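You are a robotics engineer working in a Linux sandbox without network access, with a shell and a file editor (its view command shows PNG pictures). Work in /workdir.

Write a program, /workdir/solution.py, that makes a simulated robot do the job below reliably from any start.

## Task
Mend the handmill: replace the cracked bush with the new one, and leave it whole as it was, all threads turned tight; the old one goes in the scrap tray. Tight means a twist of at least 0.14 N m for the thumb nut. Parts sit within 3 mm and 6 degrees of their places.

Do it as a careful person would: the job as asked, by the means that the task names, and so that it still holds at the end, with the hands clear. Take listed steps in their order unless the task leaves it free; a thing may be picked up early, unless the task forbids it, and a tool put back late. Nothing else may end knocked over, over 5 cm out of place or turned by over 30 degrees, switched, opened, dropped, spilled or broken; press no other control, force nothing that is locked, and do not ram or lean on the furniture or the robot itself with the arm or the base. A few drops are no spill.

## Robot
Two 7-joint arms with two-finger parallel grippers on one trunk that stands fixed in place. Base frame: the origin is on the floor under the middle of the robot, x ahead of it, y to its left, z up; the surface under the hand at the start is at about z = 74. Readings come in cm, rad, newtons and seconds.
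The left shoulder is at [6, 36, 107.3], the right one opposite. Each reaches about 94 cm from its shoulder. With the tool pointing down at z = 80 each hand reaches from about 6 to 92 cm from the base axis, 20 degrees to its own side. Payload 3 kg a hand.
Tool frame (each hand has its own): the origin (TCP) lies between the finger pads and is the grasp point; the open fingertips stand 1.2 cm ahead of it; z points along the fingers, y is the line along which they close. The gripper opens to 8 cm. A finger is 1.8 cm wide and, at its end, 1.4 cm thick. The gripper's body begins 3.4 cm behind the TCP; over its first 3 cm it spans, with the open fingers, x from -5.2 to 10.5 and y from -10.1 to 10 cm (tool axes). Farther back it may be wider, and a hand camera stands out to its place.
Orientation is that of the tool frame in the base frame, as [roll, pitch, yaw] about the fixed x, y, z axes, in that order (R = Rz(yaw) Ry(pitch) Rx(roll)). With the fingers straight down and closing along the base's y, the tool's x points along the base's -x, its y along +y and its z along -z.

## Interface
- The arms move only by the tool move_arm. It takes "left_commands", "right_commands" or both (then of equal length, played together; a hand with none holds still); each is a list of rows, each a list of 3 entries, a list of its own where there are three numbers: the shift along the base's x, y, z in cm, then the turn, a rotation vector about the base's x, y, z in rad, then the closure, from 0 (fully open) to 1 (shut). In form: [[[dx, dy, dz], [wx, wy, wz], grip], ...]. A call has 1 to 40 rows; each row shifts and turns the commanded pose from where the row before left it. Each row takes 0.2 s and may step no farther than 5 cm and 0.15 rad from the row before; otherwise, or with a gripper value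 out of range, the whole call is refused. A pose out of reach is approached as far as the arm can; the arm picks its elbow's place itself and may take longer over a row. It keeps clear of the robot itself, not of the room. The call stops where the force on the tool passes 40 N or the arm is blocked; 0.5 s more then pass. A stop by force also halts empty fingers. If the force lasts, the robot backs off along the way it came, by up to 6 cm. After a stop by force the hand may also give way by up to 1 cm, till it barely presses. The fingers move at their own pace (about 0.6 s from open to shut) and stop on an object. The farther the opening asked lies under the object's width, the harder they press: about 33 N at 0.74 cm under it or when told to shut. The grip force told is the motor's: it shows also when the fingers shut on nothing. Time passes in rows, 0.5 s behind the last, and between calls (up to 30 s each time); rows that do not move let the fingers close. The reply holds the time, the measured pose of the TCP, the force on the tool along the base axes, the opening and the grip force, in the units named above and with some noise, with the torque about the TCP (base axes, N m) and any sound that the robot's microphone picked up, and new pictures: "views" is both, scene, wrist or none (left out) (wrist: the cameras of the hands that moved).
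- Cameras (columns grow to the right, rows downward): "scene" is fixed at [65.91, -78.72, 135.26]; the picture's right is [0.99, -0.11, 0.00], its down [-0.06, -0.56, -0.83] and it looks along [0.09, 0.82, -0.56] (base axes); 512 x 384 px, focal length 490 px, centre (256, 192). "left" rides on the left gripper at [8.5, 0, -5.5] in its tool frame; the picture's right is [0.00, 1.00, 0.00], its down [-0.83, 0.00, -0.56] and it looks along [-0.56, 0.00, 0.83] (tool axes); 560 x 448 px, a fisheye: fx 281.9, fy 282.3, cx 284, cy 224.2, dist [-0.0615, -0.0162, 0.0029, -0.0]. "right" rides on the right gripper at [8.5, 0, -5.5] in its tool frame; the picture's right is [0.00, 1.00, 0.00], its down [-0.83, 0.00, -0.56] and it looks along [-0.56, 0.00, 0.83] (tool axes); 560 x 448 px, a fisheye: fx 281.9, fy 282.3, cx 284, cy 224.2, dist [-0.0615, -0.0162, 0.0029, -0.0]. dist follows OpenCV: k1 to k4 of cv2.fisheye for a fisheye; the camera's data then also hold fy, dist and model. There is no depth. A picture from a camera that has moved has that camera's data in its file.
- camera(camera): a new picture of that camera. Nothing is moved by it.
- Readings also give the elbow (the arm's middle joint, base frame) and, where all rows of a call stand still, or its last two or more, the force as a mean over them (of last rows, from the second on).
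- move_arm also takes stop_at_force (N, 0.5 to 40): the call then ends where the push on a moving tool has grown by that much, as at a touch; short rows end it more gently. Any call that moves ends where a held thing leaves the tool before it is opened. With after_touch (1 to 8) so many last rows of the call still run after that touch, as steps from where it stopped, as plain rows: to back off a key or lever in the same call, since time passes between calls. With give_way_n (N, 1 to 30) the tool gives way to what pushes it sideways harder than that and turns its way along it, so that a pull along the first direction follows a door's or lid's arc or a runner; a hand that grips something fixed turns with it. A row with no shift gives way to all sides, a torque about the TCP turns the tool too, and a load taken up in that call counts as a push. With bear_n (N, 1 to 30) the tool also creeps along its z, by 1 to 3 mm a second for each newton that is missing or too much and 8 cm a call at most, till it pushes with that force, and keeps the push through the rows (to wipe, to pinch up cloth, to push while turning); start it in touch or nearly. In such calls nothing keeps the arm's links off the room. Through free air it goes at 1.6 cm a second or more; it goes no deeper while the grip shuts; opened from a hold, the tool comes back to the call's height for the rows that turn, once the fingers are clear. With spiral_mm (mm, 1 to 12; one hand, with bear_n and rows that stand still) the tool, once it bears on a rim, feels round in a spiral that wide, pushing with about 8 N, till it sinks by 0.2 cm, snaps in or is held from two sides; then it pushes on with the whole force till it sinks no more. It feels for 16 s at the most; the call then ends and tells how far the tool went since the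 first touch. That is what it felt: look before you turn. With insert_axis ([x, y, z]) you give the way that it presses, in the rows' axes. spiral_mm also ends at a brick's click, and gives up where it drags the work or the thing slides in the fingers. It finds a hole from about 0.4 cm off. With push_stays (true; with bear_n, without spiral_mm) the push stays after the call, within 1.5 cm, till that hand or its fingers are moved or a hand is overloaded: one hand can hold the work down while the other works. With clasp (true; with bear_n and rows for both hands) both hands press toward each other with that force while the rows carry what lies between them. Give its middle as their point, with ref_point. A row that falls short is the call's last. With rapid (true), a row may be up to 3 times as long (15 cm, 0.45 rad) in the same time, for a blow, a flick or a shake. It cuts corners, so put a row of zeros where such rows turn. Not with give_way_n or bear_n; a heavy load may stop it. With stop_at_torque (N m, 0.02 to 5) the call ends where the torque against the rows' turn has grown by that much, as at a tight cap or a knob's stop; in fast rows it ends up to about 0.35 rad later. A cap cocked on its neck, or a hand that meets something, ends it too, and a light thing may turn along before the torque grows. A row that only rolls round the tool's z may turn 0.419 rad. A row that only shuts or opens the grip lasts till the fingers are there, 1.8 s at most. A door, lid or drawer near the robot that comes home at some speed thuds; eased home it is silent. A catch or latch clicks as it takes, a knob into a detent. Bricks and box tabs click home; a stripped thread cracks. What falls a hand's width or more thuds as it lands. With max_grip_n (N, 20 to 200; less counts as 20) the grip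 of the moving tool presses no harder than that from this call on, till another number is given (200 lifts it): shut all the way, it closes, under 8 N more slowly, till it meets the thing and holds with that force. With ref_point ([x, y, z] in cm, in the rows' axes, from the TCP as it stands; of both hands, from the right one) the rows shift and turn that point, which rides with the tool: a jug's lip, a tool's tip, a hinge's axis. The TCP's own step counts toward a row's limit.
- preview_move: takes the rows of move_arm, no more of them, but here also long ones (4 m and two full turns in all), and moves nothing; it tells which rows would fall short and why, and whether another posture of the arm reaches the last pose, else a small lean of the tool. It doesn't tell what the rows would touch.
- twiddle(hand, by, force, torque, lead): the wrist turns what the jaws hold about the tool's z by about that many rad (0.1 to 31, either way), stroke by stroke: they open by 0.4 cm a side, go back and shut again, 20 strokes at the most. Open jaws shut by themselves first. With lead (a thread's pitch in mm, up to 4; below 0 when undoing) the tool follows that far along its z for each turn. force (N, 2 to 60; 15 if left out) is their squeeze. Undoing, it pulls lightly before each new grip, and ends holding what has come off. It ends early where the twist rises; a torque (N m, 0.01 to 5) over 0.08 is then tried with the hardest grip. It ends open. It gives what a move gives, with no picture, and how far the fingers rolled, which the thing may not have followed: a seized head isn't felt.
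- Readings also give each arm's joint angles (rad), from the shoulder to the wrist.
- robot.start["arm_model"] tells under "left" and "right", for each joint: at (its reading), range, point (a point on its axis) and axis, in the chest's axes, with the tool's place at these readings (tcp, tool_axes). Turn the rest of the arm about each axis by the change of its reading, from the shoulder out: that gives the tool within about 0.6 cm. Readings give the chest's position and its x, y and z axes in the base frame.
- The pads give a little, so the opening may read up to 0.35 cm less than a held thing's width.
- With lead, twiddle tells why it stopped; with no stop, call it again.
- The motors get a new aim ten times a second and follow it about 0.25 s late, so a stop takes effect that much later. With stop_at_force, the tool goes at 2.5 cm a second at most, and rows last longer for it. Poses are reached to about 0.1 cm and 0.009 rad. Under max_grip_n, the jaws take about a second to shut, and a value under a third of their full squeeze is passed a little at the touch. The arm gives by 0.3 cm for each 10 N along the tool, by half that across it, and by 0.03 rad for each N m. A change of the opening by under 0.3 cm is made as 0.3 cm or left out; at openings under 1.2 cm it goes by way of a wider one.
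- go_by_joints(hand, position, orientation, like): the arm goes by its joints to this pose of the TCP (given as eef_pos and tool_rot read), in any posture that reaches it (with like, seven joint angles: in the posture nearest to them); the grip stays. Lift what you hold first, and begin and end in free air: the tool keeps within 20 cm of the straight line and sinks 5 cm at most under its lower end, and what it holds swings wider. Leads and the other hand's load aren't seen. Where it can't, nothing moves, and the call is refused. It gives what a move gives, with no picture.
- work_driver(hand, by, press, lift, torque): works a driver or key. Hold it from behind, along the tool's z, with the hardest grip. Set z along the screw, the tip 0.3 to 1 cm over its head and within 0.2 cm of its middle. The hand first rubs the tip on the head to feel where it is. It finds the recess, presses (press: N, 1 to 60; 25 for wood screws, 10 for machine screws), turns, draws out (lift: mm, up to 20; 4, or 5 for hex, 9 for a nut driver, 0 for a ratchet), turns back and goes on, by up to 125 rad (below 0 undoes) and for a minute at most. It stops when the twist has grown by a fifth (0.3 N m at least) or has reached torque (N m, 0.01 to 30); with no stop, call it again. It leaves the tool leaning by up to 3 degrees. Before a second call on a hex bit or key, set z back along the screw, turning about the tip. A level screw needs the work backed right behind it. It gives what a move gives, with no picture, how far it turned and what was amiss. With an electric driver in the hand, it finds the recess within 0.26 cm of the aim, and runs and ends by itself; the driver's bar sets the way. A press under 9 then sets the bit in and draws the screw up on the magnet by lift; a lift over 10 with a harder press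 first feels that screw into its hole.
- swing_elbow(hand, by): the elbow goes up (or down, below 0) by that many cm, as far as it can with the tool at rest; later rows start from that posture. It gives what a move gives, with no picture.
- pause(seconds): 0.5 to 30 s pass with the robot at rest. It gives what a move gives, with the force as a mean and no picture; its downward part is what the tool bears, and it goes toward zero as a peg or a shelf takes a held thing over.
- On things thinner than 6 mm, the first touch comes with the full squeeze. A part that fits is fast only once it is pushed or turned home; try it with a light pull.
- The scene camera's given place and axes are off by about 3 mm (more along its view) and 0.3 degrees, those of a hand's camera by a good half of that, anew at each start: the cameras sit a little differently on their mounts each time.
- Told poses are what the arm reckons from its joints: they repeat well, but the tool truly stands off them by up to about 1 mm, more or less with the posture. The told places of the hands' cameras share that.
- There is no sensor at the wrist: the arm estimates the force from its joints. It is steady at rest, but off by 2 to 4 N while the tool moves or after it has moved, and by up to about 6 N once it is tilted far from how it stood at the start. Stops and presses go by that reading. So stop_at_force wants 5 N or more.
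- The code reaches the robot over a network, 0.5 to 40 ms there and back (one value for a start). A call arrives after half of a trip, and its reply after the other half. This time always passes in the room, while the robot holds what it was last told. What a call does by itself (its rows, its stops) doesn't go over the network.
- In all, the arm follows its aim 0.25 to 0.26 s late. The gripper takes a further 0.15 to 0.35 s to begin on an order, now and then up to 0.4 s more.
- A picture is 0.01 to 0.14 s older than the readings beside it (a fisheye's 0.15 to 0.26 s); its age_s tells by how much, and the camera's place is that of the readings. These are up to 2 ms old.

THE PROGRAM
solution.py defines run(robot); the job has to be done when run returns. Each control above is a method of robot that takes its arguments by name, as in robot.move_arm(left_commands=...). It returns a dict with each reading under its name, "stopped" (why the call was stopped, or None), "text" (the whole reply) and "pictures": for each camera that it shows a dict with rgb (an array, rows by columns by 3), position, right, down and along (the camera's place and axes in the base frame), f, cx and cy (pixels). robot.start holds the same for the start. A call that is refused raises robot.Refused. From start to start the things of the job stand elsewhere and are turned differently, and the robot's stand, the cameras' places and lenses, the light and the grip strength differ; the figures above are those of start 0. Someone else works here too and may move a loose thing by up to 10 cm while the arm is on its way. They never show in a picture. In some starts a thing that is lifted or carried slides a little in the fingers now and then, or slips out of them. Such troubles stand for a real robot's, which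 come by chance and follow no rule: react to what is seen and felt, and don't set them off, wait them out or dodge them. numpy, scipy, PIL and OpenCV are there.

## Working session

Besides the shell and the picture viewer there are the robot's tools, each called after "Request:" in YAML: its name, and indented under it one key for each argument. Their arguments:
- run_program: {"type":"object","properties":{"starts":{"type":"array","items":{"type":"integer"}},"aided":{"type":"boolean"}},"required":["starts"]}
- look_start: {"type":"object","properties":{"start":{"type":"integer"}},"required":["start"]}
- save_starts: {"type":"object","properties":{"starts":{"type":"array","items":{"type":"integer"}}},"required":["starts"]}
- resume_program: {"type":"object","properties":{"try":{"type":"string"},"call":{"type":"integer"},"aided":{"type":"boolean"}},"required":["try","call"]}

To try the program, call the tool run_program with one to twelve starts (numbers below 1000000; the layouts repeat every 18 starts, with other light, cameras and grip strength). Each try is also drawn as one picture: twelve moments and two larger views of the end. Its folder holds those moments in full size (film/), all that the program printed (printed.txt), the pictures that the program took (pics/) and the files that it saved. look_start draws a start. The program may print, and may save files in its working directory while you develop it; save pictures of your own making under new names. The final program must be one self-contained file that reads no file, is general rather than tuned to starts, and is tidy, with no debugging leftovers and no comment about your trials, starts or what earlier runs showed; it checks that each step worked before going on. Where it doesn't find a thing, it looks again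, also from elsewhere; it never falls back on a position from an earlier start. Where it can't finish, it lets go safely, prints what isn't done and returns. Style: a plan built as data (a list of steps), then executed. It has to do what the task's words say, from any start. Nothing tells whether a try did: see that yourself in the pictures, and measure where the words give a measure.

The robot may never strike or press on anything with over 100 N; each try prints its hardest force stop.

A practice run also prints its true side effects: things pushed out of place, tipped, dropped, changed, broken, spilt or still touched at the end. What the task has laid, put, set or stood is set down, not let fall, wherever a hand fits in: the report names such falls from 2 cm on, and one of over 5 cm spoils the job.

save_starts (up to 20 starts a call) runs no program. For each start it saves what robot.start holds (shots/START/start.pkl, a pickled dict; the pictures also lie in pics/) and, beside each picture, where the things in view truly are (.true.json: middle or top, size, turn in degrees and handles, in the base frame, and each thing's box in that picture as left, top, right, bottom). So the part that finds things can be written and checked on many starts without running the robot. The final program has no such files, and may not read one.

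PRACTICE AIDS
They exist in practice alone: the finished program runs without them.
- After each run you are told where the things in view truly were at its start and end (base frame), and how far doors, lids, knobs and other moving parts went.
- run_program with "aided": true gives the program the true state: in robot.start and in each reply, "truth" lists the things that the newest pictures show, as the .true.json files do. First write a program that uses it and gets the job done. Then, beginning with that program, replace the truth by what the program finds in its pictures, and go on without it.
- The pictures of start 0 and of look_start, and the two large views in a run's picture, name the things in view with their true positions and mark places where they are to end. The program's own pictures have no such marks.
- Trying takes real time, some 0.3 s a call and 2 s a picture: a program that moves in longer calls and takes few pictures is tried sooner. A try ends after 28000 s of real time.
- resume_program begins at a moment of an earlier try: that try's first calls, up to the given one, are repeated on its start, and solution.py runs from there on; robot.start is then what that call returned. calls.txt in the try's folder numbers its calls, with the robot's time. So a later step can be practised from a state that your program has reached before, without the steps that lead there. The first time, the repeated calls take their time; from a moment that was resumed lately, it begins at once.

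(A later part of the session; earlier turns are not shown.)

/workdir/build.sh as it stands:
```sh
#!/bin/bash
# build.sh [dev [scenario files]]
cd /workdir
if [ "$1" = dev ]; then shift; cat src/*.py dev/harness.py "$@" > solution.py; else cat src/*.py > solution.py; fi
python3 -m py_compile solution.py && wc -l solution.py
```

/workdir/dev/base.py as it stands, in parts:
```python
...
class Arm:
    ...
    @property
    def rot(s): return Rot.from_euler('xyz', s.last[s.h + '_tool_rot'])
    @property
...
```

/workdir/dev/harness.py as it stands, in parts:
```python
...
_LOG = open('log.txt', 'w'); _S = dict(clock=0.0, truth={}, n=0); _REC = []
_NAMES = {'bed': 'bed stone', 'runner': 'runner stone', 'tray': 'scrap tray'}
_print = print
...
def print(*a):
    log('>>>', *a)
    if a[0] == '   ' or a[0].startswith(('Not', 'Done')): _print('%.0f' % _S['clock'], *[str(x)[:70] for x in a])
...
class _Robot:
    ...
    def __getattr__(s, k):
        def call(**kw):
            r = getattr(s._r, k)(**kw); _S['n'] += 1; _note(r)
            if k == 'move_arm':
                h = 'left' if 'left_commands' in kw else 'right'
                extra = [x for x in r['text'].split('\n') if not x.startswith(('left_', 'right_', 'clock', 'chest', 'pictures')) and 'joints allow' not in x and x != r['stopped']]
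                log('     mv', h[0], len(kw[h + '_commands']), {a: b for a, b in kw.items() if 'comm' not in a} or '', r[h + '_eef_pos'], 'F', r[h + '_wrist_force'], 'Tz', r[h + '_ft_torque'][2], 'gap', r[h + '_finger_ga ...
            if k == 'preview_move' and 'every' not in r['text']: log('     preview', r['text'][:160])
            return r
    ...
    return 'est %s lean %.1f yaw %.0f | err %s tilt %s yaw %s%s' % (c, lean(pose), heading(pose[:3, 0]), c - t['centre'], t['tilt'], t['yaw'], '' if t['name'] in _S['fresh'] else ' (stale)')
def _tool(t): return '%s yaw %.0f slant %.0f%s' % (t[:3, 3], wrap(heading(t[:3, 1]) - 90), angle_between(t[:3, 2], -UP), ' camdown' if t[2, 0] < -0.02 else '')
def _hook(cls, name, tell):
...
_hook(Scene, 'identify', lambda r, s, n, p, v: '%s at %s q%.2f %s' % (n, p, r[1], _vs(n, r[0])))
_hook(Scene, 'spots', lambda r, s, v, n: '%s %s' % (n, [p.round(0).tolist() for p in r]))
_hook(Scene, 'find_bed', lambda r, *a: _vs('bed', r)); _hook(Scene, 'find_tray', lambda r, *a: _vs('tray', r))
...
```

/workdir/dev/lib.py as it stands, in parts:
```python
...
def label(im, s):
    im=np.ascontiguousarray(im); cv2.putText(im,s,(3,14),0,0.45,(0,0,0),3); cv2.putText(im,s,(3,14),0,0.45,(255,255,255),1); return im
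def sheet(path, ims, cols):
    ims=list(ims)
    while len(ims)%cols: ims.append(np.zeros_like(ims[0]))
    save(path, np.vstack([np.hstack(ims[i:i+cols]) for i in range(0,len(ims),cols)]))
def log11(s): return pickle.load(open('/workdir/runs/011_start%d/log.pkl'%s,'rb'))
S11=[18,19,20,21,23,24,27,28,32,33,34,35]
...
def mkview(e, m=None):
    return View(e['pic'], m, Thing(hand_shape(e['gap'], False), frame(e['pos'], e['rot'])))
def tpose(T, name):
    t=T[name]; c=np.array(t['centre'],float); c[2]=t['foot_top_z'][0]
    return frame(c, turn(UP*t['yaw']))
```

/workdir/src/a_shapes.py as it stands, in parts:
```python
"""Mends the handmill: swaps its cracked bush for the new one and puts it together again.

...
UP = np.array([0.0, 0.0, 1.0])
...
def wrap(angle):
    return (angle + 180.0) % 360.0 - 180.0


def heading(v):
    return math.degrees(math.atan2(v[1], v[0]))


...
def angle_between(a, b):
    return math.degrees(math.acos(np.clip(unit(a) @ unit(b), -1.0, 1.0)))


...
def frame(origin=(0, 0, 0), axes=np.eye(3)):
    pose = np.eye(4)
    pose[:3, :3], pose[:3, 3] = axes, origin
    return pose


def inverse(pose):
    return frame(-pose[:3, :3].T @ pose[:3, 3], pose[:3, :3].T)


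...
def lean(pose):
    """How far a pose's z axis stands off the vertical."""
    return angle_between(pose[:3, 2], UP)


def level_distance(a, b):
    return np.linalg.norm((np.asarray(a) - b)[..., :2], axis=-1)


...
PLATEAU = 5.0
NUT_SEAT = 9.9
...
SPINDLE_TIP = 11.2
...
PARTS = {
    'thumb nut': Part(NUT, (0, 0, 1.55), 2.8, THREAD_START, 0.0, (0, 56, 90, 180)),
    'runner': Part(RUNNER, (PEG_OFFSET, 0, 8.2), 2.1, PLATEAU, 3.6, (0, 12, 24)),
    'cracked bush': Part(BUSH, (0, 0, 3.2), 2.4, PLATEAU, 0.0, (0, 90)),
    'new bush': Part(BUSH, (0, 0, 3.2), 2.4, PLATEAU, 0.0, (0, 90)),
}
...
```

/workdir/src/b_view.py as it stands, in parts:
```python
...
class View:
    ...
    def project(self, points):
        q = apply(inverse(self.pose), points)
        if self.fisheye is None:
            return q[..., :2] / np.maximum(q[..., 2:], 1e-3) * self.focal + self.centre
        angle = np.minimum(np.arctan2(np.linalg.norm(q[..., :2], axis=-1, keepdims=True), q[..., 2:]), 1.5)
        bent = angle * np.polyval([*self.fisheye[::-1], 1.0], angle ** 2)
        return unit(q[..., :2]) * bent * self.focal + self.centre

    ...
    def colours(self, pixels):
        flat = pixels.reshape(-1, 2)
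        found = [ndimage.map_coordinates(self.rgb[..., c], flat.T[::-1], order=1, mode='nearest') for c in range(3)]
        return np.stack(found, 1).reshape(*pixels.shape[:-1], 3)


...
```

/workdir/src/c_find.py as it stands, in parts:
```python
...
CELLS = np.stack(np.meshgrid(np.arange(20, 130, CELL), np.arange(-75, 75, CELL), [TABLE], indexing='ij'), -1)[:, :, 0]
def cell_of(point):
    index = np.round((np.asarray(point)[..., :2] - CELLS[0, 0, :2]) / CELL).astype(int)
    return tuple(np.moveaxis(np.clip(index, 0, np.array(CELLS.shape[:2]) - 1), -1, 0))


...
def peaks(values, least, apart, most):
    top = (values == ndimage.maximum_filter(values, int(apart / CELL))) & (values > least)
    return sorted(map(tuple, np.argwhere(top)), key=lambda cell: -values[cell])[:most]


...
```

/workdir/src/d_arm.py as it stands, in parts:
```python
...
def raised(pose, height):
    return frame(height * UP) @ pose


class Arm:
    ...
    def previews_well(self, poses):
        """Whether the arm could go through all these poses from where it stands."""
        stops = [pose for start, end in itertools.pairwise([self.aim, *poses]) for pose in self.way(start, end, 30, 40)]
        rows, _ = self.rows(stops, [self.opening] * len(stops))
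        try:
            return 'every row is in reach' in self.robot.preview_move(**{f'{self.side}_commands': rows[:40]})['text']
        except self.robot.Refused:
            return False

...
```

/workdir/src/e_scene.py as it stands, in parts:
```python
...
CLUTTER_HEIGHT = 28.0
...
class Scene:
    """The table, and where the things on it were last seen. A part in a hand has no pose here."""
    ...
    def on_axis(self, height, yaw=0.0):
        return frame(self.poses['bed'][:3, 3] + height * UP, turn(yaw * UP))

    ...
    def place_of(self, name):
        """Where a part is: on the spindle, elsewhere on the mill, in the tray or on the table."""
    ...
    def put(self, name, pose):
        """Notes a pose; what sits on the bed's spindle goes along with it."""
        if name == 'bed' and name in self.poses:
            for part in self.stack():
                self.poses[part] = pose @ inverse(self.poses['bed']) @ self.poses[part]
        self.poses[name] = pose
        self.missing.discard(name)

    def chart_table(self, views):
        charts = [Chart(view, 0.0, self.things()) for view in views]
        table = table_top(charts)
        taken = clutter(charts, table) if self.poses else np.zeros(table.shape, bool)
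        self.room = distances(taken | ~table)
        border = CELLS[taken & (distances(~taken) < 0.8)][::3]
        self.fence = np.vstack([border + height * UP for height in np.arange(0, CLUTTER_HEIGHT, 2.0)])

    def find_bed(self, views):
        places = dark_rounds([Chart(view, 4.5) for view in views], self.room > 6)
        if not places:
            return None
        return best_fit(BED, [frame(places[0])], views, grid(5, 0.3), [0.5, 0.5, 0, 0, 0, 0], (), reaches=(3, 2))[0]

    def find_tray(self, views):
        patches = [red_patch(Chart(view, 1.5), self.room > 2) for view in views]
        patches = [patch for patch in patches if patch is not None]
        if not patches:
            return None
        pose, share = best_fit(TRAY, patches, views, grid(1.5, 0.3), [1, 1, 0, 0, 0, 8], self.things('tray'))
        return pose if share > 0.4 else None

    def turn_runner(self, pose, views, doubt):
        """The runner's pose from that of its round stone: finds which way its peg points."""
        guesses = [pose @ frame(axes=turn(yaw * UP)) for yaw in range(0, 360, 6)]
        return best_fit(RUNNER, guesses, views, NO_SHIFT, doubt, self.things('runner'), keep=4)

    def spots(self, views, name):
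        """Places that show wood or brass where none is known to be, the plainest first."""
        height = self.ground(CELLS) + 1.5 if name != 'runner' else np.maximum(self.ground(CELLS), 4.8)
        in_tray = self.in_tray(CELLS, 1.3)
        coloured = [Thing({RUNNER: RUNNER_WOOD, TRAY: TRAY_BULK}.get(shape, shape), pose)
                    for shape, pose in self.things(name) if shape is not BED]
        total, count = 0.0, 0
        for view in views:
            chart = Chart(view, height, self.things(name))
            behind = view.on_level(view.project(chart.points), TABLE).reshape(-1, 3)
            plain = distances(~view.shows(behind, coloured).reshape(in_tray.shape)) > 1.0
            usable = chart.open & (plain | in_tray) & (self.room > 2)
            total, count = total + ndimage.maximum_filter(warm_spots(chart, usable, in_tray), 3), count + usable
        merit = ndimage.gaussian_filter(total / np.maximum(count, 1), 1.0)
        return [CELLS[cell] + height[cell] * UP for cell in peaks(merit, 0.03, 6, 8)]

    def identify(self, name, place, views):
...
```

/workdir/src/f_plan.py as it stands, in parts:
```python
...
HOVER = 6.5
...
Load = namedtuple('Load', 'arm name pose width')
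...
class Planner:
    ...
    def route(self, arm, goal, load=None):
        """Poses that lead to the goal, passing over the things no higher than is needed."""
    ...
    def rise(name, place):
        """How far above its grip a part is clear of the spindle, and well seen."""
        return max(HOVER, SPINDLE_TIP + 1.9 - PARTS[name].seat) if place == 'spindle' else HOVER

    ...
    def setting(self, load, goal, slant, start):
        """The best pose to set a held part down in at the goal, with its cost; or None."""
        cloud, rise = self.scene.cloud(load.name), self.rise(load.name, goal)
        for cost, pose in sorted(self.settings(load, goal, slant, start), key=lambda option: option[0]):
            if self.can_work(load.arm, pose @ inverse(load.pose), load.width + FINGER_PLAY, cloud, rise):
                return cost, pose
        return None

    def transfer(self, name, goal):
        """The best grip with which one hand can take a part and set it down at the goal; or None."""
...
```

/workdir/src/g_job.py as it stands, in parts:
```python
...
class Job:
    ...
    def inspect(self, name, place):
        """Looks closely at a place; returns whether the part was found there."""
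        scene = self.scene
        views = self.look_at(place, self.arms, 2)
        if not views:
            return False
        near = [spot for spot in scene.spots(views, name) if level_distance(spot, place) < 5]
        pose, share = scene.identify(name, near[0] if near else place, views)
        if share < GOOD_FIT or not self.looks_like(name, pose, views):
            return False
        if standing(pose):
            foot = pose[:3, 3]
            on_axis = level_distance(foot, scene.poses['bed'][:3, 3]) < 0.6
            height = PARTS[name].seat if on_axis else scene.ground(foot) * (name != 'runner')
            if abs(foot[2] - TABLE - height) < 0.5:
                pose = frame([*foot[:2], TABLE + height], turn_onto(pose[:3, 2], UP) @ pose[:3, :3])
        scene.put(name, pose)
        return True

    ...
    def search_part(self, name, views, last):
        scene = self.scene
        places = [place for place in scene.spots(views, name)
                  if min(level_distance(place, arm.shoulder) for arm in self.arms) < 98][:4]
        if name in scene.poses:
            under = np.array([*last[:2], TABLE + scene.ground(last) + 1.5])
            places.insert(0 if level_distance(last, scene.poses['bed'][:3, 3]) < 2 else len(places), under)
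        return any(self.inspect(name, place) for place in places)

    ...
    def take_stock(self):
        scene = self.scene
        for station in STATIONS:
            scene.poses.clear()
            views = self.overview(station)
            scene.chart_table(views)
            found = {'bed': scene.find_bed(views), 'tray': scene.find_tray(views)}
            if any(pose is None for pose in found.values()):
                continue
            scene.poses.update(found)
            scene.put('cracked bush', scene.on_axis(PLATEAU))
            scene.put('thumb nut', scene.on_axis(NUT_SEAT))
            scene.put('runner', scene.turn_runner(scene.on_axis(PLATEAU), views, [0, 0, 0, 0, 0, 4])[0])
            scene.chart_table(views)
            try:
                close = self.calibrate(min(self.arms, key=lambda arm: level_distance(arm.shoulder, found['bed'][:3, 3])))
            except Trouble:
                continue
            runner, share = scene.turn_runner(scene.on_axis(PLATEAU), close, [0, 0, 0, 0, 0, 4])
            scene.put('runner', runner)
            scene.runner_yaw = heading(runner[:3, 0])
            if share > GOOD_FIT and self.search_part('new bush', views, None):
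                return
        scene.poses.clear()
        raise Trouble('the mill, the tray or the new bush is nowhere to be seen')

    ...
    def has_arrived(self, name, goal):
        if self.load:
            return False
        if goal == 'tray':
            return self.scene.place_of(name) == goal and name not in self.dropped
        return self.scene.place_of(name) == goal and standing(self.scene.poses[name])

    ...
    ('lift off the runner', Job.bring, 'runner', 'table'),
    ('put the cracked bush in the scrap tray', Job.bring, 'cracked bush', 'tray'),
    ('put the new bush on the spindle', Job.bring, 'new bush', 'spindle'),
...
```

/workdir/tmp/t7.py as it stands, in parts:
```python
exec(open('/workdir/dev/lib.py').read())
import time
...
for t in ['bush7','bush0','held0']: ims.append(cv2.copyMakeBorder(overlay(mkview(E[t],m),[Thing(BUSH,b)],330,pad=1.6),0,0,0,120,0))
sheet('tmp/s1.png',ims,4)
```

```bash
cd /workdir && cat > tmp/t8.py <<'E'
exec(open('/workdir/dev/lib.py').read())
import time
for s in S11:
    t0=time.time()
    L=log11(s); T=L[-1]['truth']|L[1]['truth']|L[0]['truth']; vs=[mkview(e) for e in L[:2]]
    sc=Scene(); sc.chart_table(vs)
    bed=sc.find_bed(vs); tray=sc.find_tray(vs)
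    out='%d bed %s tray %s'%(s, None if bed is None else bed[:2,3]-T['bed stone']['centre'][:2], None if tray is None else tray[:2,3]-T['scrap tray']['centre'][:2])
    if bed is not None and tray is not None:
        sc.poses.update(bed=bed,tray=tray); sc.put('cracked bush',sc.on_axis(PLATEAU)); sc.put('thumb nut',sc.on_axis(NUT_SEAT))
        r,q=sc.turn_runner(sc.on_axis(PLATEAU),vs,[0,0,0,0,0,4]); sc.put('runner',r); sc.chart_table(vs)
        out+=' yaw %.0f/%d q%.2f'%(heading(r[:3,0]),T['runner stone']['yaw'],q)
        out+=' spots '+str([round(float(level_distance(p,L[7]['truth']['new bush']['centre'])),1) for p in sc.spots(vs,'new bush')])+' fence %d'%len(sc.fence)
    print(out,'%.1fs'%(time.time()-t0))
E
python3 tmp/t8.py
```

```text
18 bed [1.15 0.14] tray [-0.03 -0.03] yaw -150/114 q0.37 spots [93.8, 91.3, 0.4, 21.8, 94.2, 31.1] fence 1050 4.5s
19 bed [-0.4  -0.23] tray [-0.4  -0.03] yaw 63/62 q0.57 spots [68.9, 67.3, 0.4, 74.7, 91.8, 77.6, 66.0, 27.0] fence 1862 4.8s
20 bed [-0.28 -0.13] tray [-0.36 -0.07] yaw 31/32 q0.63 spots [0.9, 66.7, 65.3, 71.3, 11.5, 55.1, 22.5] fence 1792 4.4s
21 bed [-0.02  0.02] tray [-0.52 -0.2 ] yaw 113/113 q0.63 spots [93.3, 83.4, 0.2, 95.3, 95.9, 97.6, 50.4] fence 1778 5.0s
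23 bed [0.12 0.28] tray [0.08 0.14] yaw 54/54 q0.71 spots [69.7, 76.6, 0.4, 64.6, 71.3, 13.6, 11.8, 21.3] fence 1274 5.0s
24 bed [ 0.01 -0.4 ] tray [-0.36 -0.24] yaw 43/43 q0.74 spots [80.9, 89.1, 0.1, 87.5, 87.4, 36.9, 35.6] fence 2156 5.4s
27 bed [-0.25  0.05] tray [-0.63  0.23] yaw 39/39 q0.75 spots [88.8, 0.5, 89.2, 79.9, 15.5, 41.8, 10.9, 94.6] fence 2268 3.9s
28 bed [ 0.08 -0.12] tray [-0.62 -0.45] yaw 31/31 q0.55 spots [70.1, 67.9, 0.5, 67.7, 56.1, 15.9, 26.3] fence 1694 3.9s
32 bed [-0.  -0.4] tray [-0.18 -0.26] yaw 72/74 q0.48 spots [94.7, 0.3, 82.5, 94.7, 96.1] fence 1834 4.6s
33 bed [-0.5  -0.06] tray [-0.69  0.07] yaw 27/27 q0.58 spots [79.1, 0.4, 73.8, 78.3, 72.1, 19.3] fence 1960 5.0s
34 bed [-0.23 -0.25] tray [-0.19 -0.38] yaw 77/76 q0.59 spots [91.0, 76.0, 0.4, 90.1, 93.7, 48.7] fence 1722 4.7s
35 bed [-0.29 -0.05] tray [-0.45  0.05] yaw 65/66 q0.60 spots [92.7, 0.6, 95.7, 113.6, 90.9, 94.4, 25.5, 53.3] fence 2562 3.9s
```

```bash
cd /workdir && cat > tmp/t9.py <<'E'
exec(open('/workdir/dev/lib.py').read())
ims=[]
for s in [18,19,21,35]:
    L=log11(s); T=L[-1]['truth']|L[1]['truth']|L[0]['truth']; vs=[mkview(e) for e in L[:2]]
    sc=Scene(); sc.chart_table(vs)
    bed=sc.find_bed(vs); tray=sc.find_tray(vs)
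    sc.poses.update(bed=bed,tray=tray); sc.put('cracked bush',sc.on_axis(PLATEAU)); sc.put('thumb nut',sc.on_axis(NUT_SEAT))
    r,q=sc.turn_runner(sc.on_axis(PLATEAU),vs,[0,0,0,0,0,4]); sc.put('runner',r); sc.chart_table(vs)
    sp=sc.spots(vs,'new bush'); print(s,[p[:2].tolist() for p in sp])
    for v in vs:
        im=v.colours(v.project(CELLS)); im[sc.room<=2]*=0.5
        im=cv2.resize(im.astype(np.uint8),None,fx=2,fy=2)
        for i,p in enumerate(sp):
            c=cell_of(p); cv2.circle(im,(int(c[1])*2,int(c[0])*2),8,(0,255,0),1)
        ims.append(label(im[::-1,::-1],str(s)))
sheet('tmp/s1.png',ims,2)
E
python3 tmp/t9.py
```

```text
18 [[126.5, 45.0], [79.0, 59.5], [72.0, -31.5], [79.5, -11.0], [94.5, 60.0], [90.0, -6.0]]
19 [[73.0, 55.0], [66.0, 54.5], [58.0, -12.0], [88.5, 56.0], [126.5, 49.0], [115.5, 40.0], [52.5, 53.5], [73.5, 10.0]]
21 [[76.0, 64.0], [117.0, 45.5], [80.0, -29.0], [90.5, 65.5], [53.5, 63.0], [46.5, 62.5], [91.0, 20.0]]
35 [[76.0, 54.0], [58.0, -37.0], [87.5, 54.0], [129.5, 51.0], [67.5, 53.5], [115.0, 38.0], [74.0, -17.5], [81.0, 11.0]]
```

View /workdir/tmp/s1.png

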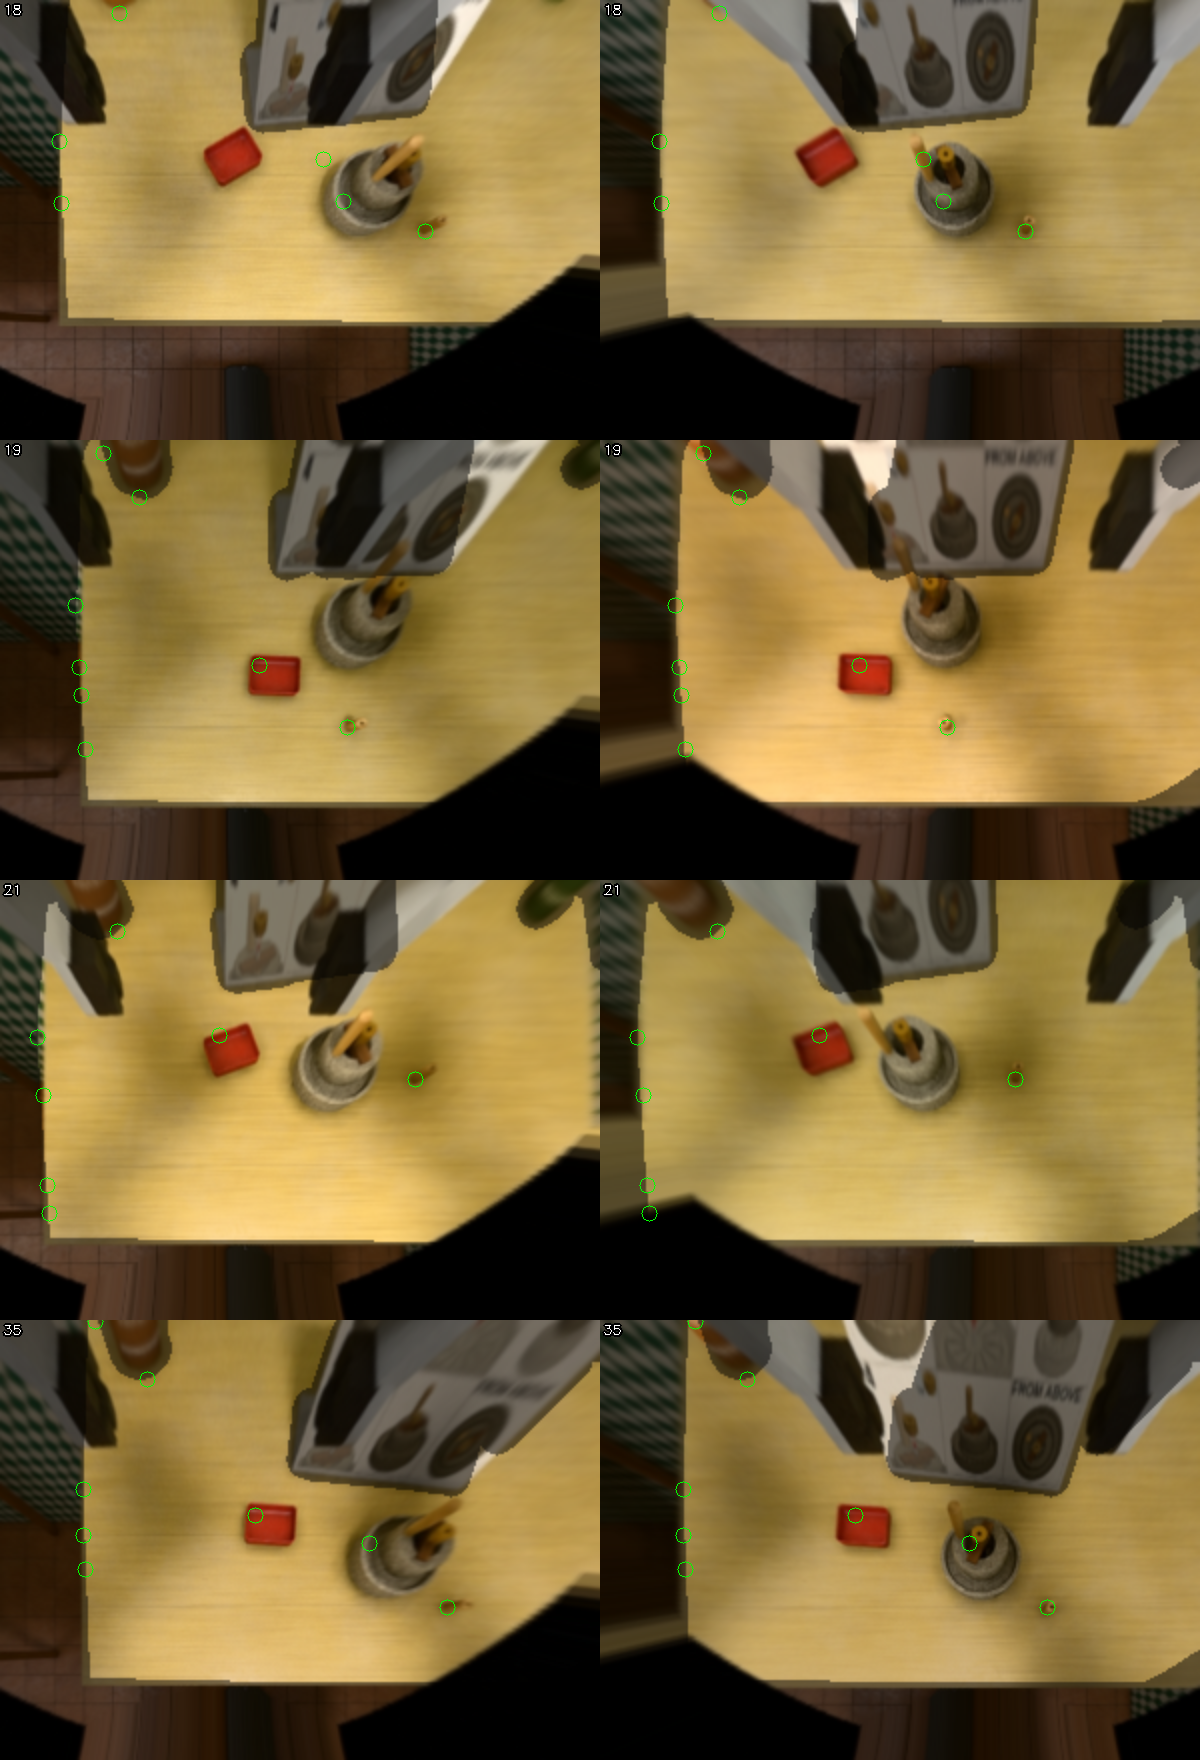

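```bash
cd /workdir && python3 - <<'E'
import re
p='src/e_scene.py'; s=open(p).read()
s=s.replace('''    def spots(self, views, name):
        """Places that show wood or brass where none is known to be, the plainest first."""''','''    def spots(self, views, name, near):
        """Places that show wood or brass where none is known to be; the plainest and nearest first."""''')
s=s.replace('''            usable = chart.open & (plain | in_tray) & (self.room > 2)
''','''            usable = chart.open & (plain | in_tray) & (self.room[cell_of(behind)].reshape(plain.shape) > 2)
''')
s=s.replace('''        return [CELLS[cell] + height[cell] * UP for cell in peaks(merit, 0.03, 6, 8)]
''','''        merit *= np.minimum(self.room / 8, 1) / (1 + (level_distance(CELLS, near) / 45) ** 2)
        return [CELLS[cell] + height[cell] * UP for cell in peaks(merit, 0.02, 6, 8)]
''')
s=s.replace("self.fence = np.vstack([border + height * UP for height in np.arange(0, CLUTTER_HEIGHT, 2.0)])","self.fence = np.vstack([border + height * UP for height in np.arange(0, CLUTTER_HEIGHT, 2.0)])")
open(p,'w').write(s)
p='src/g_job.py'; s=open(p).read()
s=s.replace("scene.spots(views, name) if level_distance(spot, place) < 5]","scene.spots(views, name, place) if level_distance(spot, place) < 5]")
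s=s.replace("for place in scene.spots(views, name)\n","for place in scene.spots(views, name, last)\n")
s=s.replace("self.search_part('new bush', views, None)","self.search_part('new bush', views, runner[:3, 3])")
open(p,'w').write(s)
p='dev/harness.py'; s=open(p).read()
s=s.replace("lambda r, s, v, n: '%s %s' % (n, [p.round","lambda r, s, v, n, near: '%s %s' % (n, [p.round")
open(p,'w').write(s)
E
sed -i "s/sc.spots(vs,'new bush')/sc.spots(vs,'new bush',bed[:3,3])/" tmp/t8.py; python3 tmp/t8.py; ./build.sh dev
```

```text
18 bed [1.15 0.14] tray [-0.03 -0.03] yaw -150/114 q0.37 spots [0.1, 21.8, 31.1, 91.6, 9.5, 10.4, 12.9] fence 1050 4.5s
19 bed [-0.4  -0.23] tray [-0.4  -0.03] yaw 63/62 q0.57 spots [0.4, 26.5, 21.2, 30.1, 29.5] fence 1862 4.5s
20 bed [-0.28 -0.13] tray [-0.36 -0.07] yaw 31/32 q0.63 spots [0.9, 11.5, 22.5, 16.3, 21.6, 10.5, 17.3] fence 1792 4.8s
21 bed [-0.02  0.02] tray [-0.52 -0.2 ] yaw 113/113 q0.63 spots [0.2, 50.4, 14.4] fence 1778 4.5s
23 bed [0.12 0.28] tray [0.08 0.14] yaw 54/54 q0.71 spots [0.4, 69.7, 75.6, 13.6, 71.3, 11.8, 21.3] fence 1274 3.6s
24 bed [ 0.01 -0.4 ] tray [-0.36 -0.24] yaw 43/43 q0.74 spots [0.1, 35.6, 10.3] fence 2156 4.5s
27 bed [-0.25  0.05] tray [-0.63  0.23] yaw 39/39 q0.75 spots [0.5, 15.5, 41.8, 10.9, 25.4, 8.3, 16.0, 20.9] fence 2268 4.4s
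28 bed [ 0.08 -0.12] tray [-0.62 -0.45] yaw 31/31 q0.55 spots [0.6, 67.9, 15.6, 68.7, 67.7, 14.5, 20.5, 26.3] fence 1694 4.4s
32 bed [-0.  -0.4] tray [-0.18 -0.26] yaw 72/74 q0.48 spots [0.3, 30.9, 26.0] fence 1834 4.0s
33 bed [-0.5  -0.06] tray [-0.69  0.07] yaw 27/27 q0.58 spots [0.4, 19.3, 30.3, 23.5] fence 1960 3.9s
34 bed [-0.23 -0.25] tray [-0.19 -0.38] yaw 77/76 q0.59 spots [0.4, 48.7] fence 1722 4.0s
35 bed [-0.29 -0.05] tray [-0.45  0.05] yaw 65/66 q0.60 spots [0.6, 25.5, 23.8, 29.7, 53.3, 28.2, 49.8] fence 2562 4.3s
1586 solution.py
```

```bash
cd /workdir && cat > dev/mock.py <<'E'
exec(open('/workdir/dev/lib.py').read())
import time, os
class MockRobot:
    Refused=RuntimeError
    def __init__(s):
        s.start={}
        for h,p in (('left',[66.93,14.31,109.22]),('right',[48.67,-31,106.94])):
            s.start[h+'_eef_pos']=p; s.start[h+'_tool_rot']=[-3.1416,0,-3.1416]; s.start[h+'_finger_gap']=8.0
    def preview_move(s,**k): return {'text':'every row is in reach'}
def tl(t): return '%s yaw %.0f slant %.0f%s' % (t[:3, 3], wrap(heading(t[:3, 1]) - 90), angle_between(t[:3, 2], -UP), 'cd' if t[2, 0] < -0.02 else '')
def scene_of(s):
    f='/workdir/tmp/scene%d.pkl'%s
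    if not os.path.exists(f):
        L=log11(s); T=L[7]['truth']|L[1]['truth']|L[0]['truth']; vs=[mkview(e) for e in L[:2]]
        sc=Scene()
        sc.poses.update(bed=frame(tpose(T,'bed stone')[:3,3]),tray=tpose(T,'scrap tray')); sc.put('cracked bush',sc.on_axis(PLATEAU)); sc.put('thumb nut',sc.on_axis(NUT_SEAT))
        sc.runner_yaw=T['runner stone']['yaw']
        sc.put('runner',sc.on_axis(PLATEAU,sc.runner_yaw)); sc.put('new bush',tpose(T,'new bush')); sc.chart_table(vs)
        pickle.dump(sc.__dict__,open(f,'wb'))
    sc=Scene(); sc.__dict__.update(pickle.load(open(f,'rb'))); return sc
def job_of(s):
    j=Job(MockRobot()); j.scene=j.planner.scene=scene_of(s)
    for a in j.arms: a.aim=a.home
    return j
def timed(f,*a):
    t=time.time(); r=f(*a); return r,time.time()-t
def carry(j,name,goal):
    sc,pl=j.scene,j.planner
    for _ in range(4):
        if j.has_arrived(name,goal): return True
        slant=lean(sc.poses[name]); stages=[goal,'middle','table']
        if goal=='spindle' and slant>35: stages=['table']
        t0=time.time()
        stage,grip=next(((st,g) for st in stages if (g:=pl.transfer(name,st))),(None,None))
        if grip is None: print('   NO GRIP',name,goal,'%.1fs'%(time.time()-t0)); return False
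        t1=time.time()
        a=grip.arm
        if 'spindle' in (stage, sc.place_of(name)): a.calibrated=True
        for o in j.arms:
            if o is not a: o.aim=o.home
        r1=pl.route(a,raised(grip.tool,HOVER)); a.aim=grip.tool
        src=sc.place_of(name)
        load=Load(a,name,inverse(grip.tool)@sc.poses.pop(name),grip.width)
        if src=='spindle': a.aim=raised(a.aim,SPINDLE_TIP+0.5-PARTS[name].seat-PARTS[name].mouth)
        c,end=pl.setting(load,stage,slant,a.aim[:3,3])
        r2=pl.route(a,raised(end@inverse(load.pose),pl.rise(name,stage) if stage=='spindle' else 4),load)
        a.aim=raised(end@inverse(load.pose),HOVER); sc.put(name,end)
        print('   %s->%s %s %s | end %s lean %.0f %s rows %d %d top %.0f  t %.1f+%.1f'%(name,stage,a.side,tl(grip.tool),end[:2,3],lean(end),tl(a.aim)[-18:],len(r1),len(r2),max(p[2,3] for p in r2),t1-t0,time.time()-t1))
E
cat > tmp/p1.py <<'E'
exec(open('/workdir/dev/mock.py').read())
for s in map(int,sys.argv[1:]):
    j=job_of(s); sc,pl=j.scene,j.planner
    min(j.arms, key=lambda arm: level_distance(arm.shoulder, sc.poses['bed'][:3, 3])).calibrated=True
    print(s,'bed',sc.poses['bed'][:2,3],'yaw',sc.runner_yaw,'bush',sc.poses['new bush'][:2,3],'tray',sc.poses['tray'][:2,3])
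    try:
        (a,t),dt=timed(pl.wrench); print('   wrench',a.side,tl(t),'%.1fs'%dt)
        for n,g in [('thumb nut','table'),('runner','table'),('cracked bush','tray'),('new bush','spindle'),('runner','spindle'),('thumb nut','spindle')]: carry(j,n,g)
    except Trouble as e: print('   TROUBLE',e)
E
python3 tmp/p1.py 18 19
```

```text
18 bed [ 78.9 -14.7] yaw 114.0 bush [ 72.4 -31.6] tray [89.  16.6]
   wrench right [ 78.9  -14.7   86.25] yaw 114 slant 0 0.1s
   thumb nut->table right [ 78.9  -14.7   85.45] yaw -30 slant 0 | end [ 74. -51.] lean 0 5] yaw -12 slant 0 rows 17 20 top 93  t 0.4+0.2
   runner->table right [ 77.19 -10.86  87.2 ] yaw 30 slant 0 | end [65.  3.] lean 0 7 ] yaw 33 slant 0 rows 15 15 top 96  t 0.2+0.3
   cracked bush->tray left [ 78.9 -14.7  82.2] yaw 150 slant 35 | end [89.  16.6] lean 0  yaw -148 slant 35 rows 33 18 top 90  t 4.0+0.2
   new bush->spindle right [ 72.4 -31.6  77.2] yaw 0 slant 0 | end [ 78.9 -14.7] lean 0 .7] yaw 16 slant 0 rows 15 13 top 90  t 0.2+0.1
   runner->spindle right [63.06  6.73 82.2 ] yaw 30 slant 0 | end [ 78.9 -14.7] lean 0 7 ] yaw 27 slant 0 rows 11 15 top 96  t 0.1+0.1
   thumb nut->spindle right [ 74.   -51.    75.55] yaw -15 slant 0 | end [ 78.9 -14.7] lean 0 5] yaw -29 slant 0 rows 15 21 top 93  t 0.1+0.2
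19 bed [ 81.  -11.9] yaw 62.0 bush [ 58.2 -12.3] tray [70.2  7. ]
   wrench right [ 81.   -11.9   86.25] yaw 62 slant 0 0.1s
   thumb nut->table right [ 81.  -11.9  85.6] yaw 30 slant 0 | end [ 65. -33.] lean 0 2.2] yaw 3 slant 0 rows 18 16 top 92  t 0.3+0.2
   runner->table right [82.97 -8.19 87.2 ] yaw 165 slant 10 | end [ 74. -54.] lean 0 ] yaw -15 slant 10 rows 26 29 top 96  t 0.2+0.5
   cracked bush->tray right [ 81.  -11.9  82.2] yaw 15 slant 0 | end [70.2  7. ] lean 0 .1] yaw 34 slant 0 rows 16 14 top 90  t 0.1+0.1
   new bush->spindle right [ 58.2 -12.3  77.2] yaw 30 slant 0 | end [ 81.  -11.9] lean 0 .7] yaw 18 slant 0 rows 10 15 top 91  t 0.1+0.1
   runner->spindle right [ 72.04 -57.71  82.2 ] yaw -15 slant 10 | end [ 81.  -11.9] lean 0 ] yaw 165 slant 10 rows 16 28 top 96  t 0.3+0.2
   thumb nut->spindle right [ 65.   -33.    75.55] yaw 0 slant 0 | end [ 81.  -11.9] lean 0 75] yaw 33 slant 0 rows 27 17 top 93  t 0.1+0.3
```

```bash
cd /workdir && (python3 tmp/p1.py 20 21 23 24 27 > tmp/o1.txt & python3 tmp/p1.py 28 32 33 34 35 > tmp/o2.txt; wait); cat tmp/o1.txt tmp/o2.txt | sed 's/  */ /g'
```

```text
20 bed [ 70.1 -18.6] yaw 32.0 bush [ 88.5 -11.3] tray [67.6 9.2]
 wrench right [ 70.1 -18.6 86.25] yaw 32 slant 0 0.1s
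 thumb nut->table right [ 70.1 -18.6 85.6] yaw 15 slant 0 | end [ 71. -45.] lean 0 .2] yaw -8 slant 0 rows 15 16 top 92 t 0.2+0.2
 runner->table right [ 73.66 -16.37 87.2 ] yaw -60 slant 0 | end [ 65. -66.] lean 0 ] yaw -27 slant 0 rows 12 24 top 96 t 0.2+0.2
 cracked bush->tray right [ 70.1 -18.6 82.2] yaw 15 slant 0 | end [67.6 9.2] lean 0 .1] yaw 36 slant 0 rows 15 16 top 90 t 0.1+0.1
 new bush->spindle right [ 88.5 -11.3 77.2] yaw -165 slant 25 | end [ 70.1 -18.6] lean 0 7] yaw 15 slant 25 rows 26 28 top 91 t 0.2+0.2
 runner->spindle right [ 66.77 -62.19 82.2 ] yaw -30 slant 0 | end [ 70.1 -18.6] lean 0 ] yaw -63 slant 0 rows 15 24 top 95 t 0.1+0.1
 thumb nut->spindle right [ 71. -45. 75.55] yaw -15 slant 0 | end [ 70.1 -18.6] lean 0 75] yaw 15 slant 0 rows 12 17 top 93 t 0.1+0.1
21 bed [80. -6.7] yaw 113.0 bush [ 79.9 -29.2] tray [86.1 17.4]
 wrench right [80. -6.7 86.25] yaw 113 slant 0 0.1s
 thumb nut->table right [80. -6.7 85.45] yaw -30 slant 0 | end [ 59. -24.] lean 0 05] yaw 13 slant 0 rows 19 17 top 93 t 0.6+0.5
 runner->table right [78.36 -2.83 87.2 ] yaw 30 slant 5cd | end [59. 9.] lean 0 ] yaw 40 slant 5cd rows 12 16 top 96 t 0.2+0.3
 cracked bush->tray left [80. -6.7 82.2] yaw -30 slant 20cd | end [86.1 17.4] lean 0 yaw -13 slant 20cd rows 21 15 top 90 t 2.0+0.1
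 new bush->spindle right [ 79.9 -29.2 77.2] yaw 0 slant 0 | end [80. -6.7] lean 0 .7] yaw 22 slant 0 rows 17 15 top 91 t 0.1+0.1
 runner->spindle right [56.69 12.51 82.2 ] yaw 40 slant 5cd | end [80. -6.7] lean 0 ] yaw 30 slant 5cd rows 12 16 top 96 t 0.3+0.2
 thumb nut->spindle right [ 59. -24. 75.55] yaw 15 slant 0 | end [80. -6.7] lean 0 5] yaw -38 slant 0 rows 12 17 top 93 t 0.2+0.2
23 bed [64.3 5.1] yaw 54.0 bush [80.7 4.8] tray [78. 24.3]
 wrench left [64.3 5.1 86.25] yaw 44 slant 4cd 0.8s
 thumb nut->table left [64.3 5.1 85.45] yaw -90 slant 0 | end [65. 42.] lean 0 .05] yaw 6 slant 0 rows 17 21 top 94 t 0.4+0.4
 runner->table left [66.77 8.5 87.2 ] yaw -30 slant 0 | end [68. 66.] lean 0 7 ] yaw 26 slant 0 rows 13 30 top 96 t 0.2+0.3
 cracked bush->tray left [64.3 5.1 82.2] yaw -30 slant 0 | end [78. 24.3] lean 0 .1] yaw -9 slant 0 rows 21 14 top 90 t 0.1+0.1
 new bush->spindle left [80.7 4.8 77.2] yaw -150 slant 10 | end [64.3 5.1] lean 0 ] yaw -28 slant 10 rows 23 21 top 91 t 0.1+0.3
 runner->spindle left [66.58 69.95 82.2 ] yaw 15 slant 0 | end [64.3 5.1] lean 0 ] yaw -41 slant 0 rows 21 30 top 96 t 0.1+0.2
 thumb nut->spindle left [65. 42. 75.55] yaw 0 slant 0 | end [64.3 5.1] lean 0 75] yaw 17 slant 0 rows 13 21 top 94 t 0.1+0.3
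24 bed [71.3 -0.1] yaw 43.0 bush [ 74.1 -19. ] tray [68.9 23.5]
 wrench right [71.3 -0.1 86.25] yaw 43 slant 0 0.1s
 thumb nut->table right [71.3 -0.1 85.6] yaw 30 slant 0 | end [ 59. -30.] lean 0 2.2] yaw 6 slant 0 rows 19 19 top 92 t 0.3+0.3
 runner->table right [74.37 2.76 87.2 ] yaw -45 slant 0 | end [ 74. -48.] lean 0 ] yaw -10 slant 0 rows 14 24 top 96 t 0.2+0.5
 cracked bush->tray left [71.3 -0.1 82.2] yaw -30 slant 0 | end [68.9 23.5] lean 0 1] yaw -11 slant 0 rows 19 14 top 90 t 1.1+0.2
 new bush->spindle right [ 74.1 -19. 77.2] yaw 15 slant 0 | end [71.3 -0.1] lean 0 .7] yaw 29 slant 0 rows 17 14 top 90 t 0.1+0.1
 runner->spindle right [ 74.87 -43.89 82.2 ] yaw -15 slant 0 | end [71.3 -0.1] lean 0 ] yaw -50 slant 0 rows 15 24 top 95 t 0.2+0.2
 thumb nut->spindle right [ 59. -30. 75.55] yaw 0 slant 0 | end [71.3 -0.1] lean 0 75] yaw 29 slant 0 rows 14 19 top 93 t 0.1+0.2
27 bed [ 75.6 -11.3] yaw 39.0 bush [ 82.9 -28.3] tray [80.4 16.6]
 wrench right [ 75.6 -11.3 86.25] yaw 39 slant 0 0.2s
 thumb nut->table right [ 75.6 -11.3 85.6] yaw 15 slant 0 | end [ 65. -36.] lean 0 2.2] yaw 0 slant 0 rows 17 17 top 92 t 0.3+0.4
 runner->table right [78.86 -8.66 87.2 ] yaw -45 slant 0 | end [ 71. -57.] lean 0 ] yaw -18 slant 0 rows 13 24 top 96 t 0.3+0.5
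 cracked bush->tray left [ 75.6 -11.3 82.2] yaw -30 slant 15cd | end [80.4 16.6] lean 0 yaw -15 slant 15cd rows 22 16 top 90 t 3.3+0.1
 new bush->spindle right [ 82.9 -28.3 77.2] yaw 0 slant 5cd | end [ 75.6 -11.3] lean 0 ] yaw 20 slant 5cd rows 17 14 top 90 t 0.7+0.1
 runner->spindle right [ 72.7 -53.16 82.2 ] yaw -15 slant 0 | end [ 75.6 -11.3] lean 0 ] yaw -42 slant 0 rows 15 23 top 95 t 0.1+0.2
 thumb nut->spindle right [ 65. -36. 75.55] yaw 0 slant 0 | end [ 75.6 -11.3] lean 0 75] yaw 20 slant 0 rows 13 17 top 93 t 0.1+0.2
28 bed [67.8 -0.4] yaw 31.0 bush [87.4 7. ] tray [71.8 20.4]
 wrench right [67.8 -0.4 86.25] yaw 31 slant 0 0.1s
 thumb nut->table right [67.8 -0.4 85.6] yaw 30 slant 0 | end [ 68. -27.] lean 0 2.2] yaw 8 slant 0 rows 18 16 top 92 t 0.2+0.2
 runner->table right [71.4 1.76 87.2 ] yaw 120 slant 0 | end [ 74. -45.] lean 0 7 ] yaw -8 slant 0 rows 19 26 top 96 t 0.2+0.3
 cracked bush->tray left [67.8 -0.4 82.2] yaw -30 slant 0 | end [71.8 20.4] lean 0 1] yaw -13 slant 0 rows 18 13 top 90 t 0.7+0.1
 new bush->spindle left [87.4 7. 77.2] yaw -180 slant 30 | end [67.8 -0.4] lean 0 ] yaw -90 slant 30 rows 27 16 top 91 t 0.1+0.2
 runner->spindle right [ 73.52 -49.17 82.2 ] yaw -15 slant 0 | end [67.8 -0.4] lean 0 ] yaw 113 slant 0 rows 14 26 top 96 t 0.2+0.2
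 thumb nut->spindle right [ 68. -27. 75.55] yaw 15 slant 0 | end [67.8 -0.4] lean 0 75] yaw 30 slant 0 rows 18 17 top 93 t 0.2+0.2
32 bed [75.9 -8.8] yaw 74.0 bush [ 85.8 -30.1] tray [69.3 19.9]
 wrench right [75.9 -8.8 86.25] yaw 74 slant 0 0.1s
 thumb nut->table right [75.9 -8.8 85.6] yaw 45 slant 0 | end [ 65. -33.] lean 0 2.2] yaw 3 slant 0 rows 18 16 top 92 t 0.4+0.2
 runner->table right [77.06 -4.76 87.2 ] yaw -15 slant 0 | end [ 74. -54.] lean 0 ] yaw -15 slant 0 rows 13 24 top 96 t 0.2+0.3
 cracked bush->tray right [75.9 -8.8 82.2] yaw -15 slant 15 | end [68.75 17.98] lean 0 yaw -169 slant 15 rows 15 32 top 91 t 1.5+0.4
 new bush->spindle right [ 85.8 -30.1 77.2] yaw 0 slant 5cd | end [75.9 -8.8] lean 0 ] yaw 21 slant 5cd rows 30 15 top 91 t 0.1+0.3
 runner->spindle right [ 75.15 -49.96 82.2 ] yaw -15 slant 0 | end [75.9 -8.8] lean 0 ] yaw -15 slant 0 rows 15 23 top 95 t 0.1+0.3
 thumb nut->spindle right [ 65. -33. 75.55] yaw 0 slant 0 | end [75.9 -8.8] lean 0 75] yaw 36 slant 0 rows 13 17 top 93 t 0.3+0.3
33 bed [ 82.9 -12.2] yaw 27.0 bush [ 60. -13.4] tray [71.8 14.1]
 wrench right [ 82.9 -12.2 86.25] yaw 27 slant 4cd 0.1s
 thumb nut->table right [ 82.9 -12.2 85.45] yaw 15 slant 5cd | end [ 71. -36.] lean 0 5] yaw 0 slant 5cd rows 18 16 top 91 t 0.2+0.2
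 runner->table right [ 86.64 -10.29 87.2 ] yaw -165 slant 15 | end [ 71. -60.] lean 0 ] yaw -20 slant 15 rows 31 34 top 96 t 0.2+0.5
 cracked bush->tray right [ 82.9 -12.2 82.2] yaw 15 slant 10cd | end [71.97 12.11] lean 0 yaw 36 slant 10cd rows 17 16 top 90 t 0.4+0.1
 new bush->spindle right [ 60. -13.4 77.2] yaw 30 slant 5 | end [ 82.9 -12.2] lean 0 7] yaw 137 slant 5 rows 12 19 top 91 t 0.2+0.1
 runner->spindle right [ 66.84 -59.4 82.2 ] yaw -20 slant 15 | end [ 82.9 -12.2] lean 0 yaw -165 slant 15 rows 26 33 top 96 t 0.9+0.3
 thumb nut->spindle right [ 71. -36. 75.55] yaw 0 slant 5 | end [ 82.9 -12.2] lean 0 5] yaw 167 slant 5 rows 31 27 top 93 t 0.2+0.5
34 bed [76.4 -4. ] yaw 76.0 bush [ 91.6 -25.6] tray [64.8 16.1]
 wrench right [76.4 -4. 86.25] yaw 76 slant 0 0.1s
 thumb nut->table right [76.4 -4. 85.6] yaw 45 slant 0 | end [ 71. -30.] lean 0 2.2] yaw 5 slant 0 rows 19 16 top 92 t 0.4+0.3
 runner->table right [77.42 0.08 87.2 ] yaw -15 slant 5cd | end [ 62. -51.] lean 0 yaw -15 slant 5cd rows 13 25 top 96 t 0.2+0.3
 cracked bush->tray right [76.4 -4. 82.2] yaw 30 slant 0 | end [64.8 16.1] lean 0 .1] yaw 42 slant 0 rows 16 14 top 90 t 0.1+0.1
 new bush->spindle right [ 91.6 -25.6 77.2] yaw 165 slant 30 | end [76.4 -4. ] lean 0 ] yaw -66 slant 30 rows 21 35 top 91 t 0.2+0.7
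 runner->spindle right [ 63.02 -46.92 82.2 ] yaw -15 slant 5cd | end [76.4 -4. ] lean 0 yaw -15 slant 5cd rows 16 25 top 95 t 0.4+0.3
 thumb nut->spindle right [ 71. -30. 75.55] yaw 0 slant 0 | end [76.4 -4. ] lean 0 75] yaw 39 slant 0 rows 13 17 top 93 t 0.2+0.2
35 bed [ 68.4 -20.6] yaw 66.0 bush [ 57.4 -36.8] tray [77.5 7.8]
 wrench right [ 68.4 -20.6 86.25] yaw 66 slant 0 0.1s
 thumb nut->table right [ 68.4 -20.6 85.6] yaw 30 slant 0 | end [ 68. -51.] lean 0 2] yaw -14 slant 0 rows 15 18 top 92 t 0.4+0.3
 runner->table right [ 70.11 -16.76 87.2 ] yaw -30 slant 0 | end [59. 9.] lean 0 7 ] yaw 40 slant 0 rows 14 18 top 96 t 0.2+0.3
 cracked bush->tray right [ 68.4 -20.6 82.2] yaw 15 slant 15 | end [77.5 7.8] lean 0 yaw -149 slant 15 rows 13 31 top 91 t 1.6+0.2
 new bush->spindle right [ 57.4 -36.8 77.2] yaw 0 slant 0 | end [ 68.4 -20.6] lean 0 .7] yaw 14 slant 0 rows 33 14 top 90 t 0.1+0.3
 runner->spindle right [55.96 11.9 82.2 ] yaw 45 slant 0 | end [ 68.4 -20.6] lean 0 ] yaw -25 slant 0 rows 13 18 top 96 t 0.1+0.2
 thumb nut->spindle right [ 68. -51. 75.55] yaw -15 slant 0 | end [ 68.4 -20.6] lean 0 75] yaw 29 slant 0 rows 14 18 top 93 t 0.1+0.2
```

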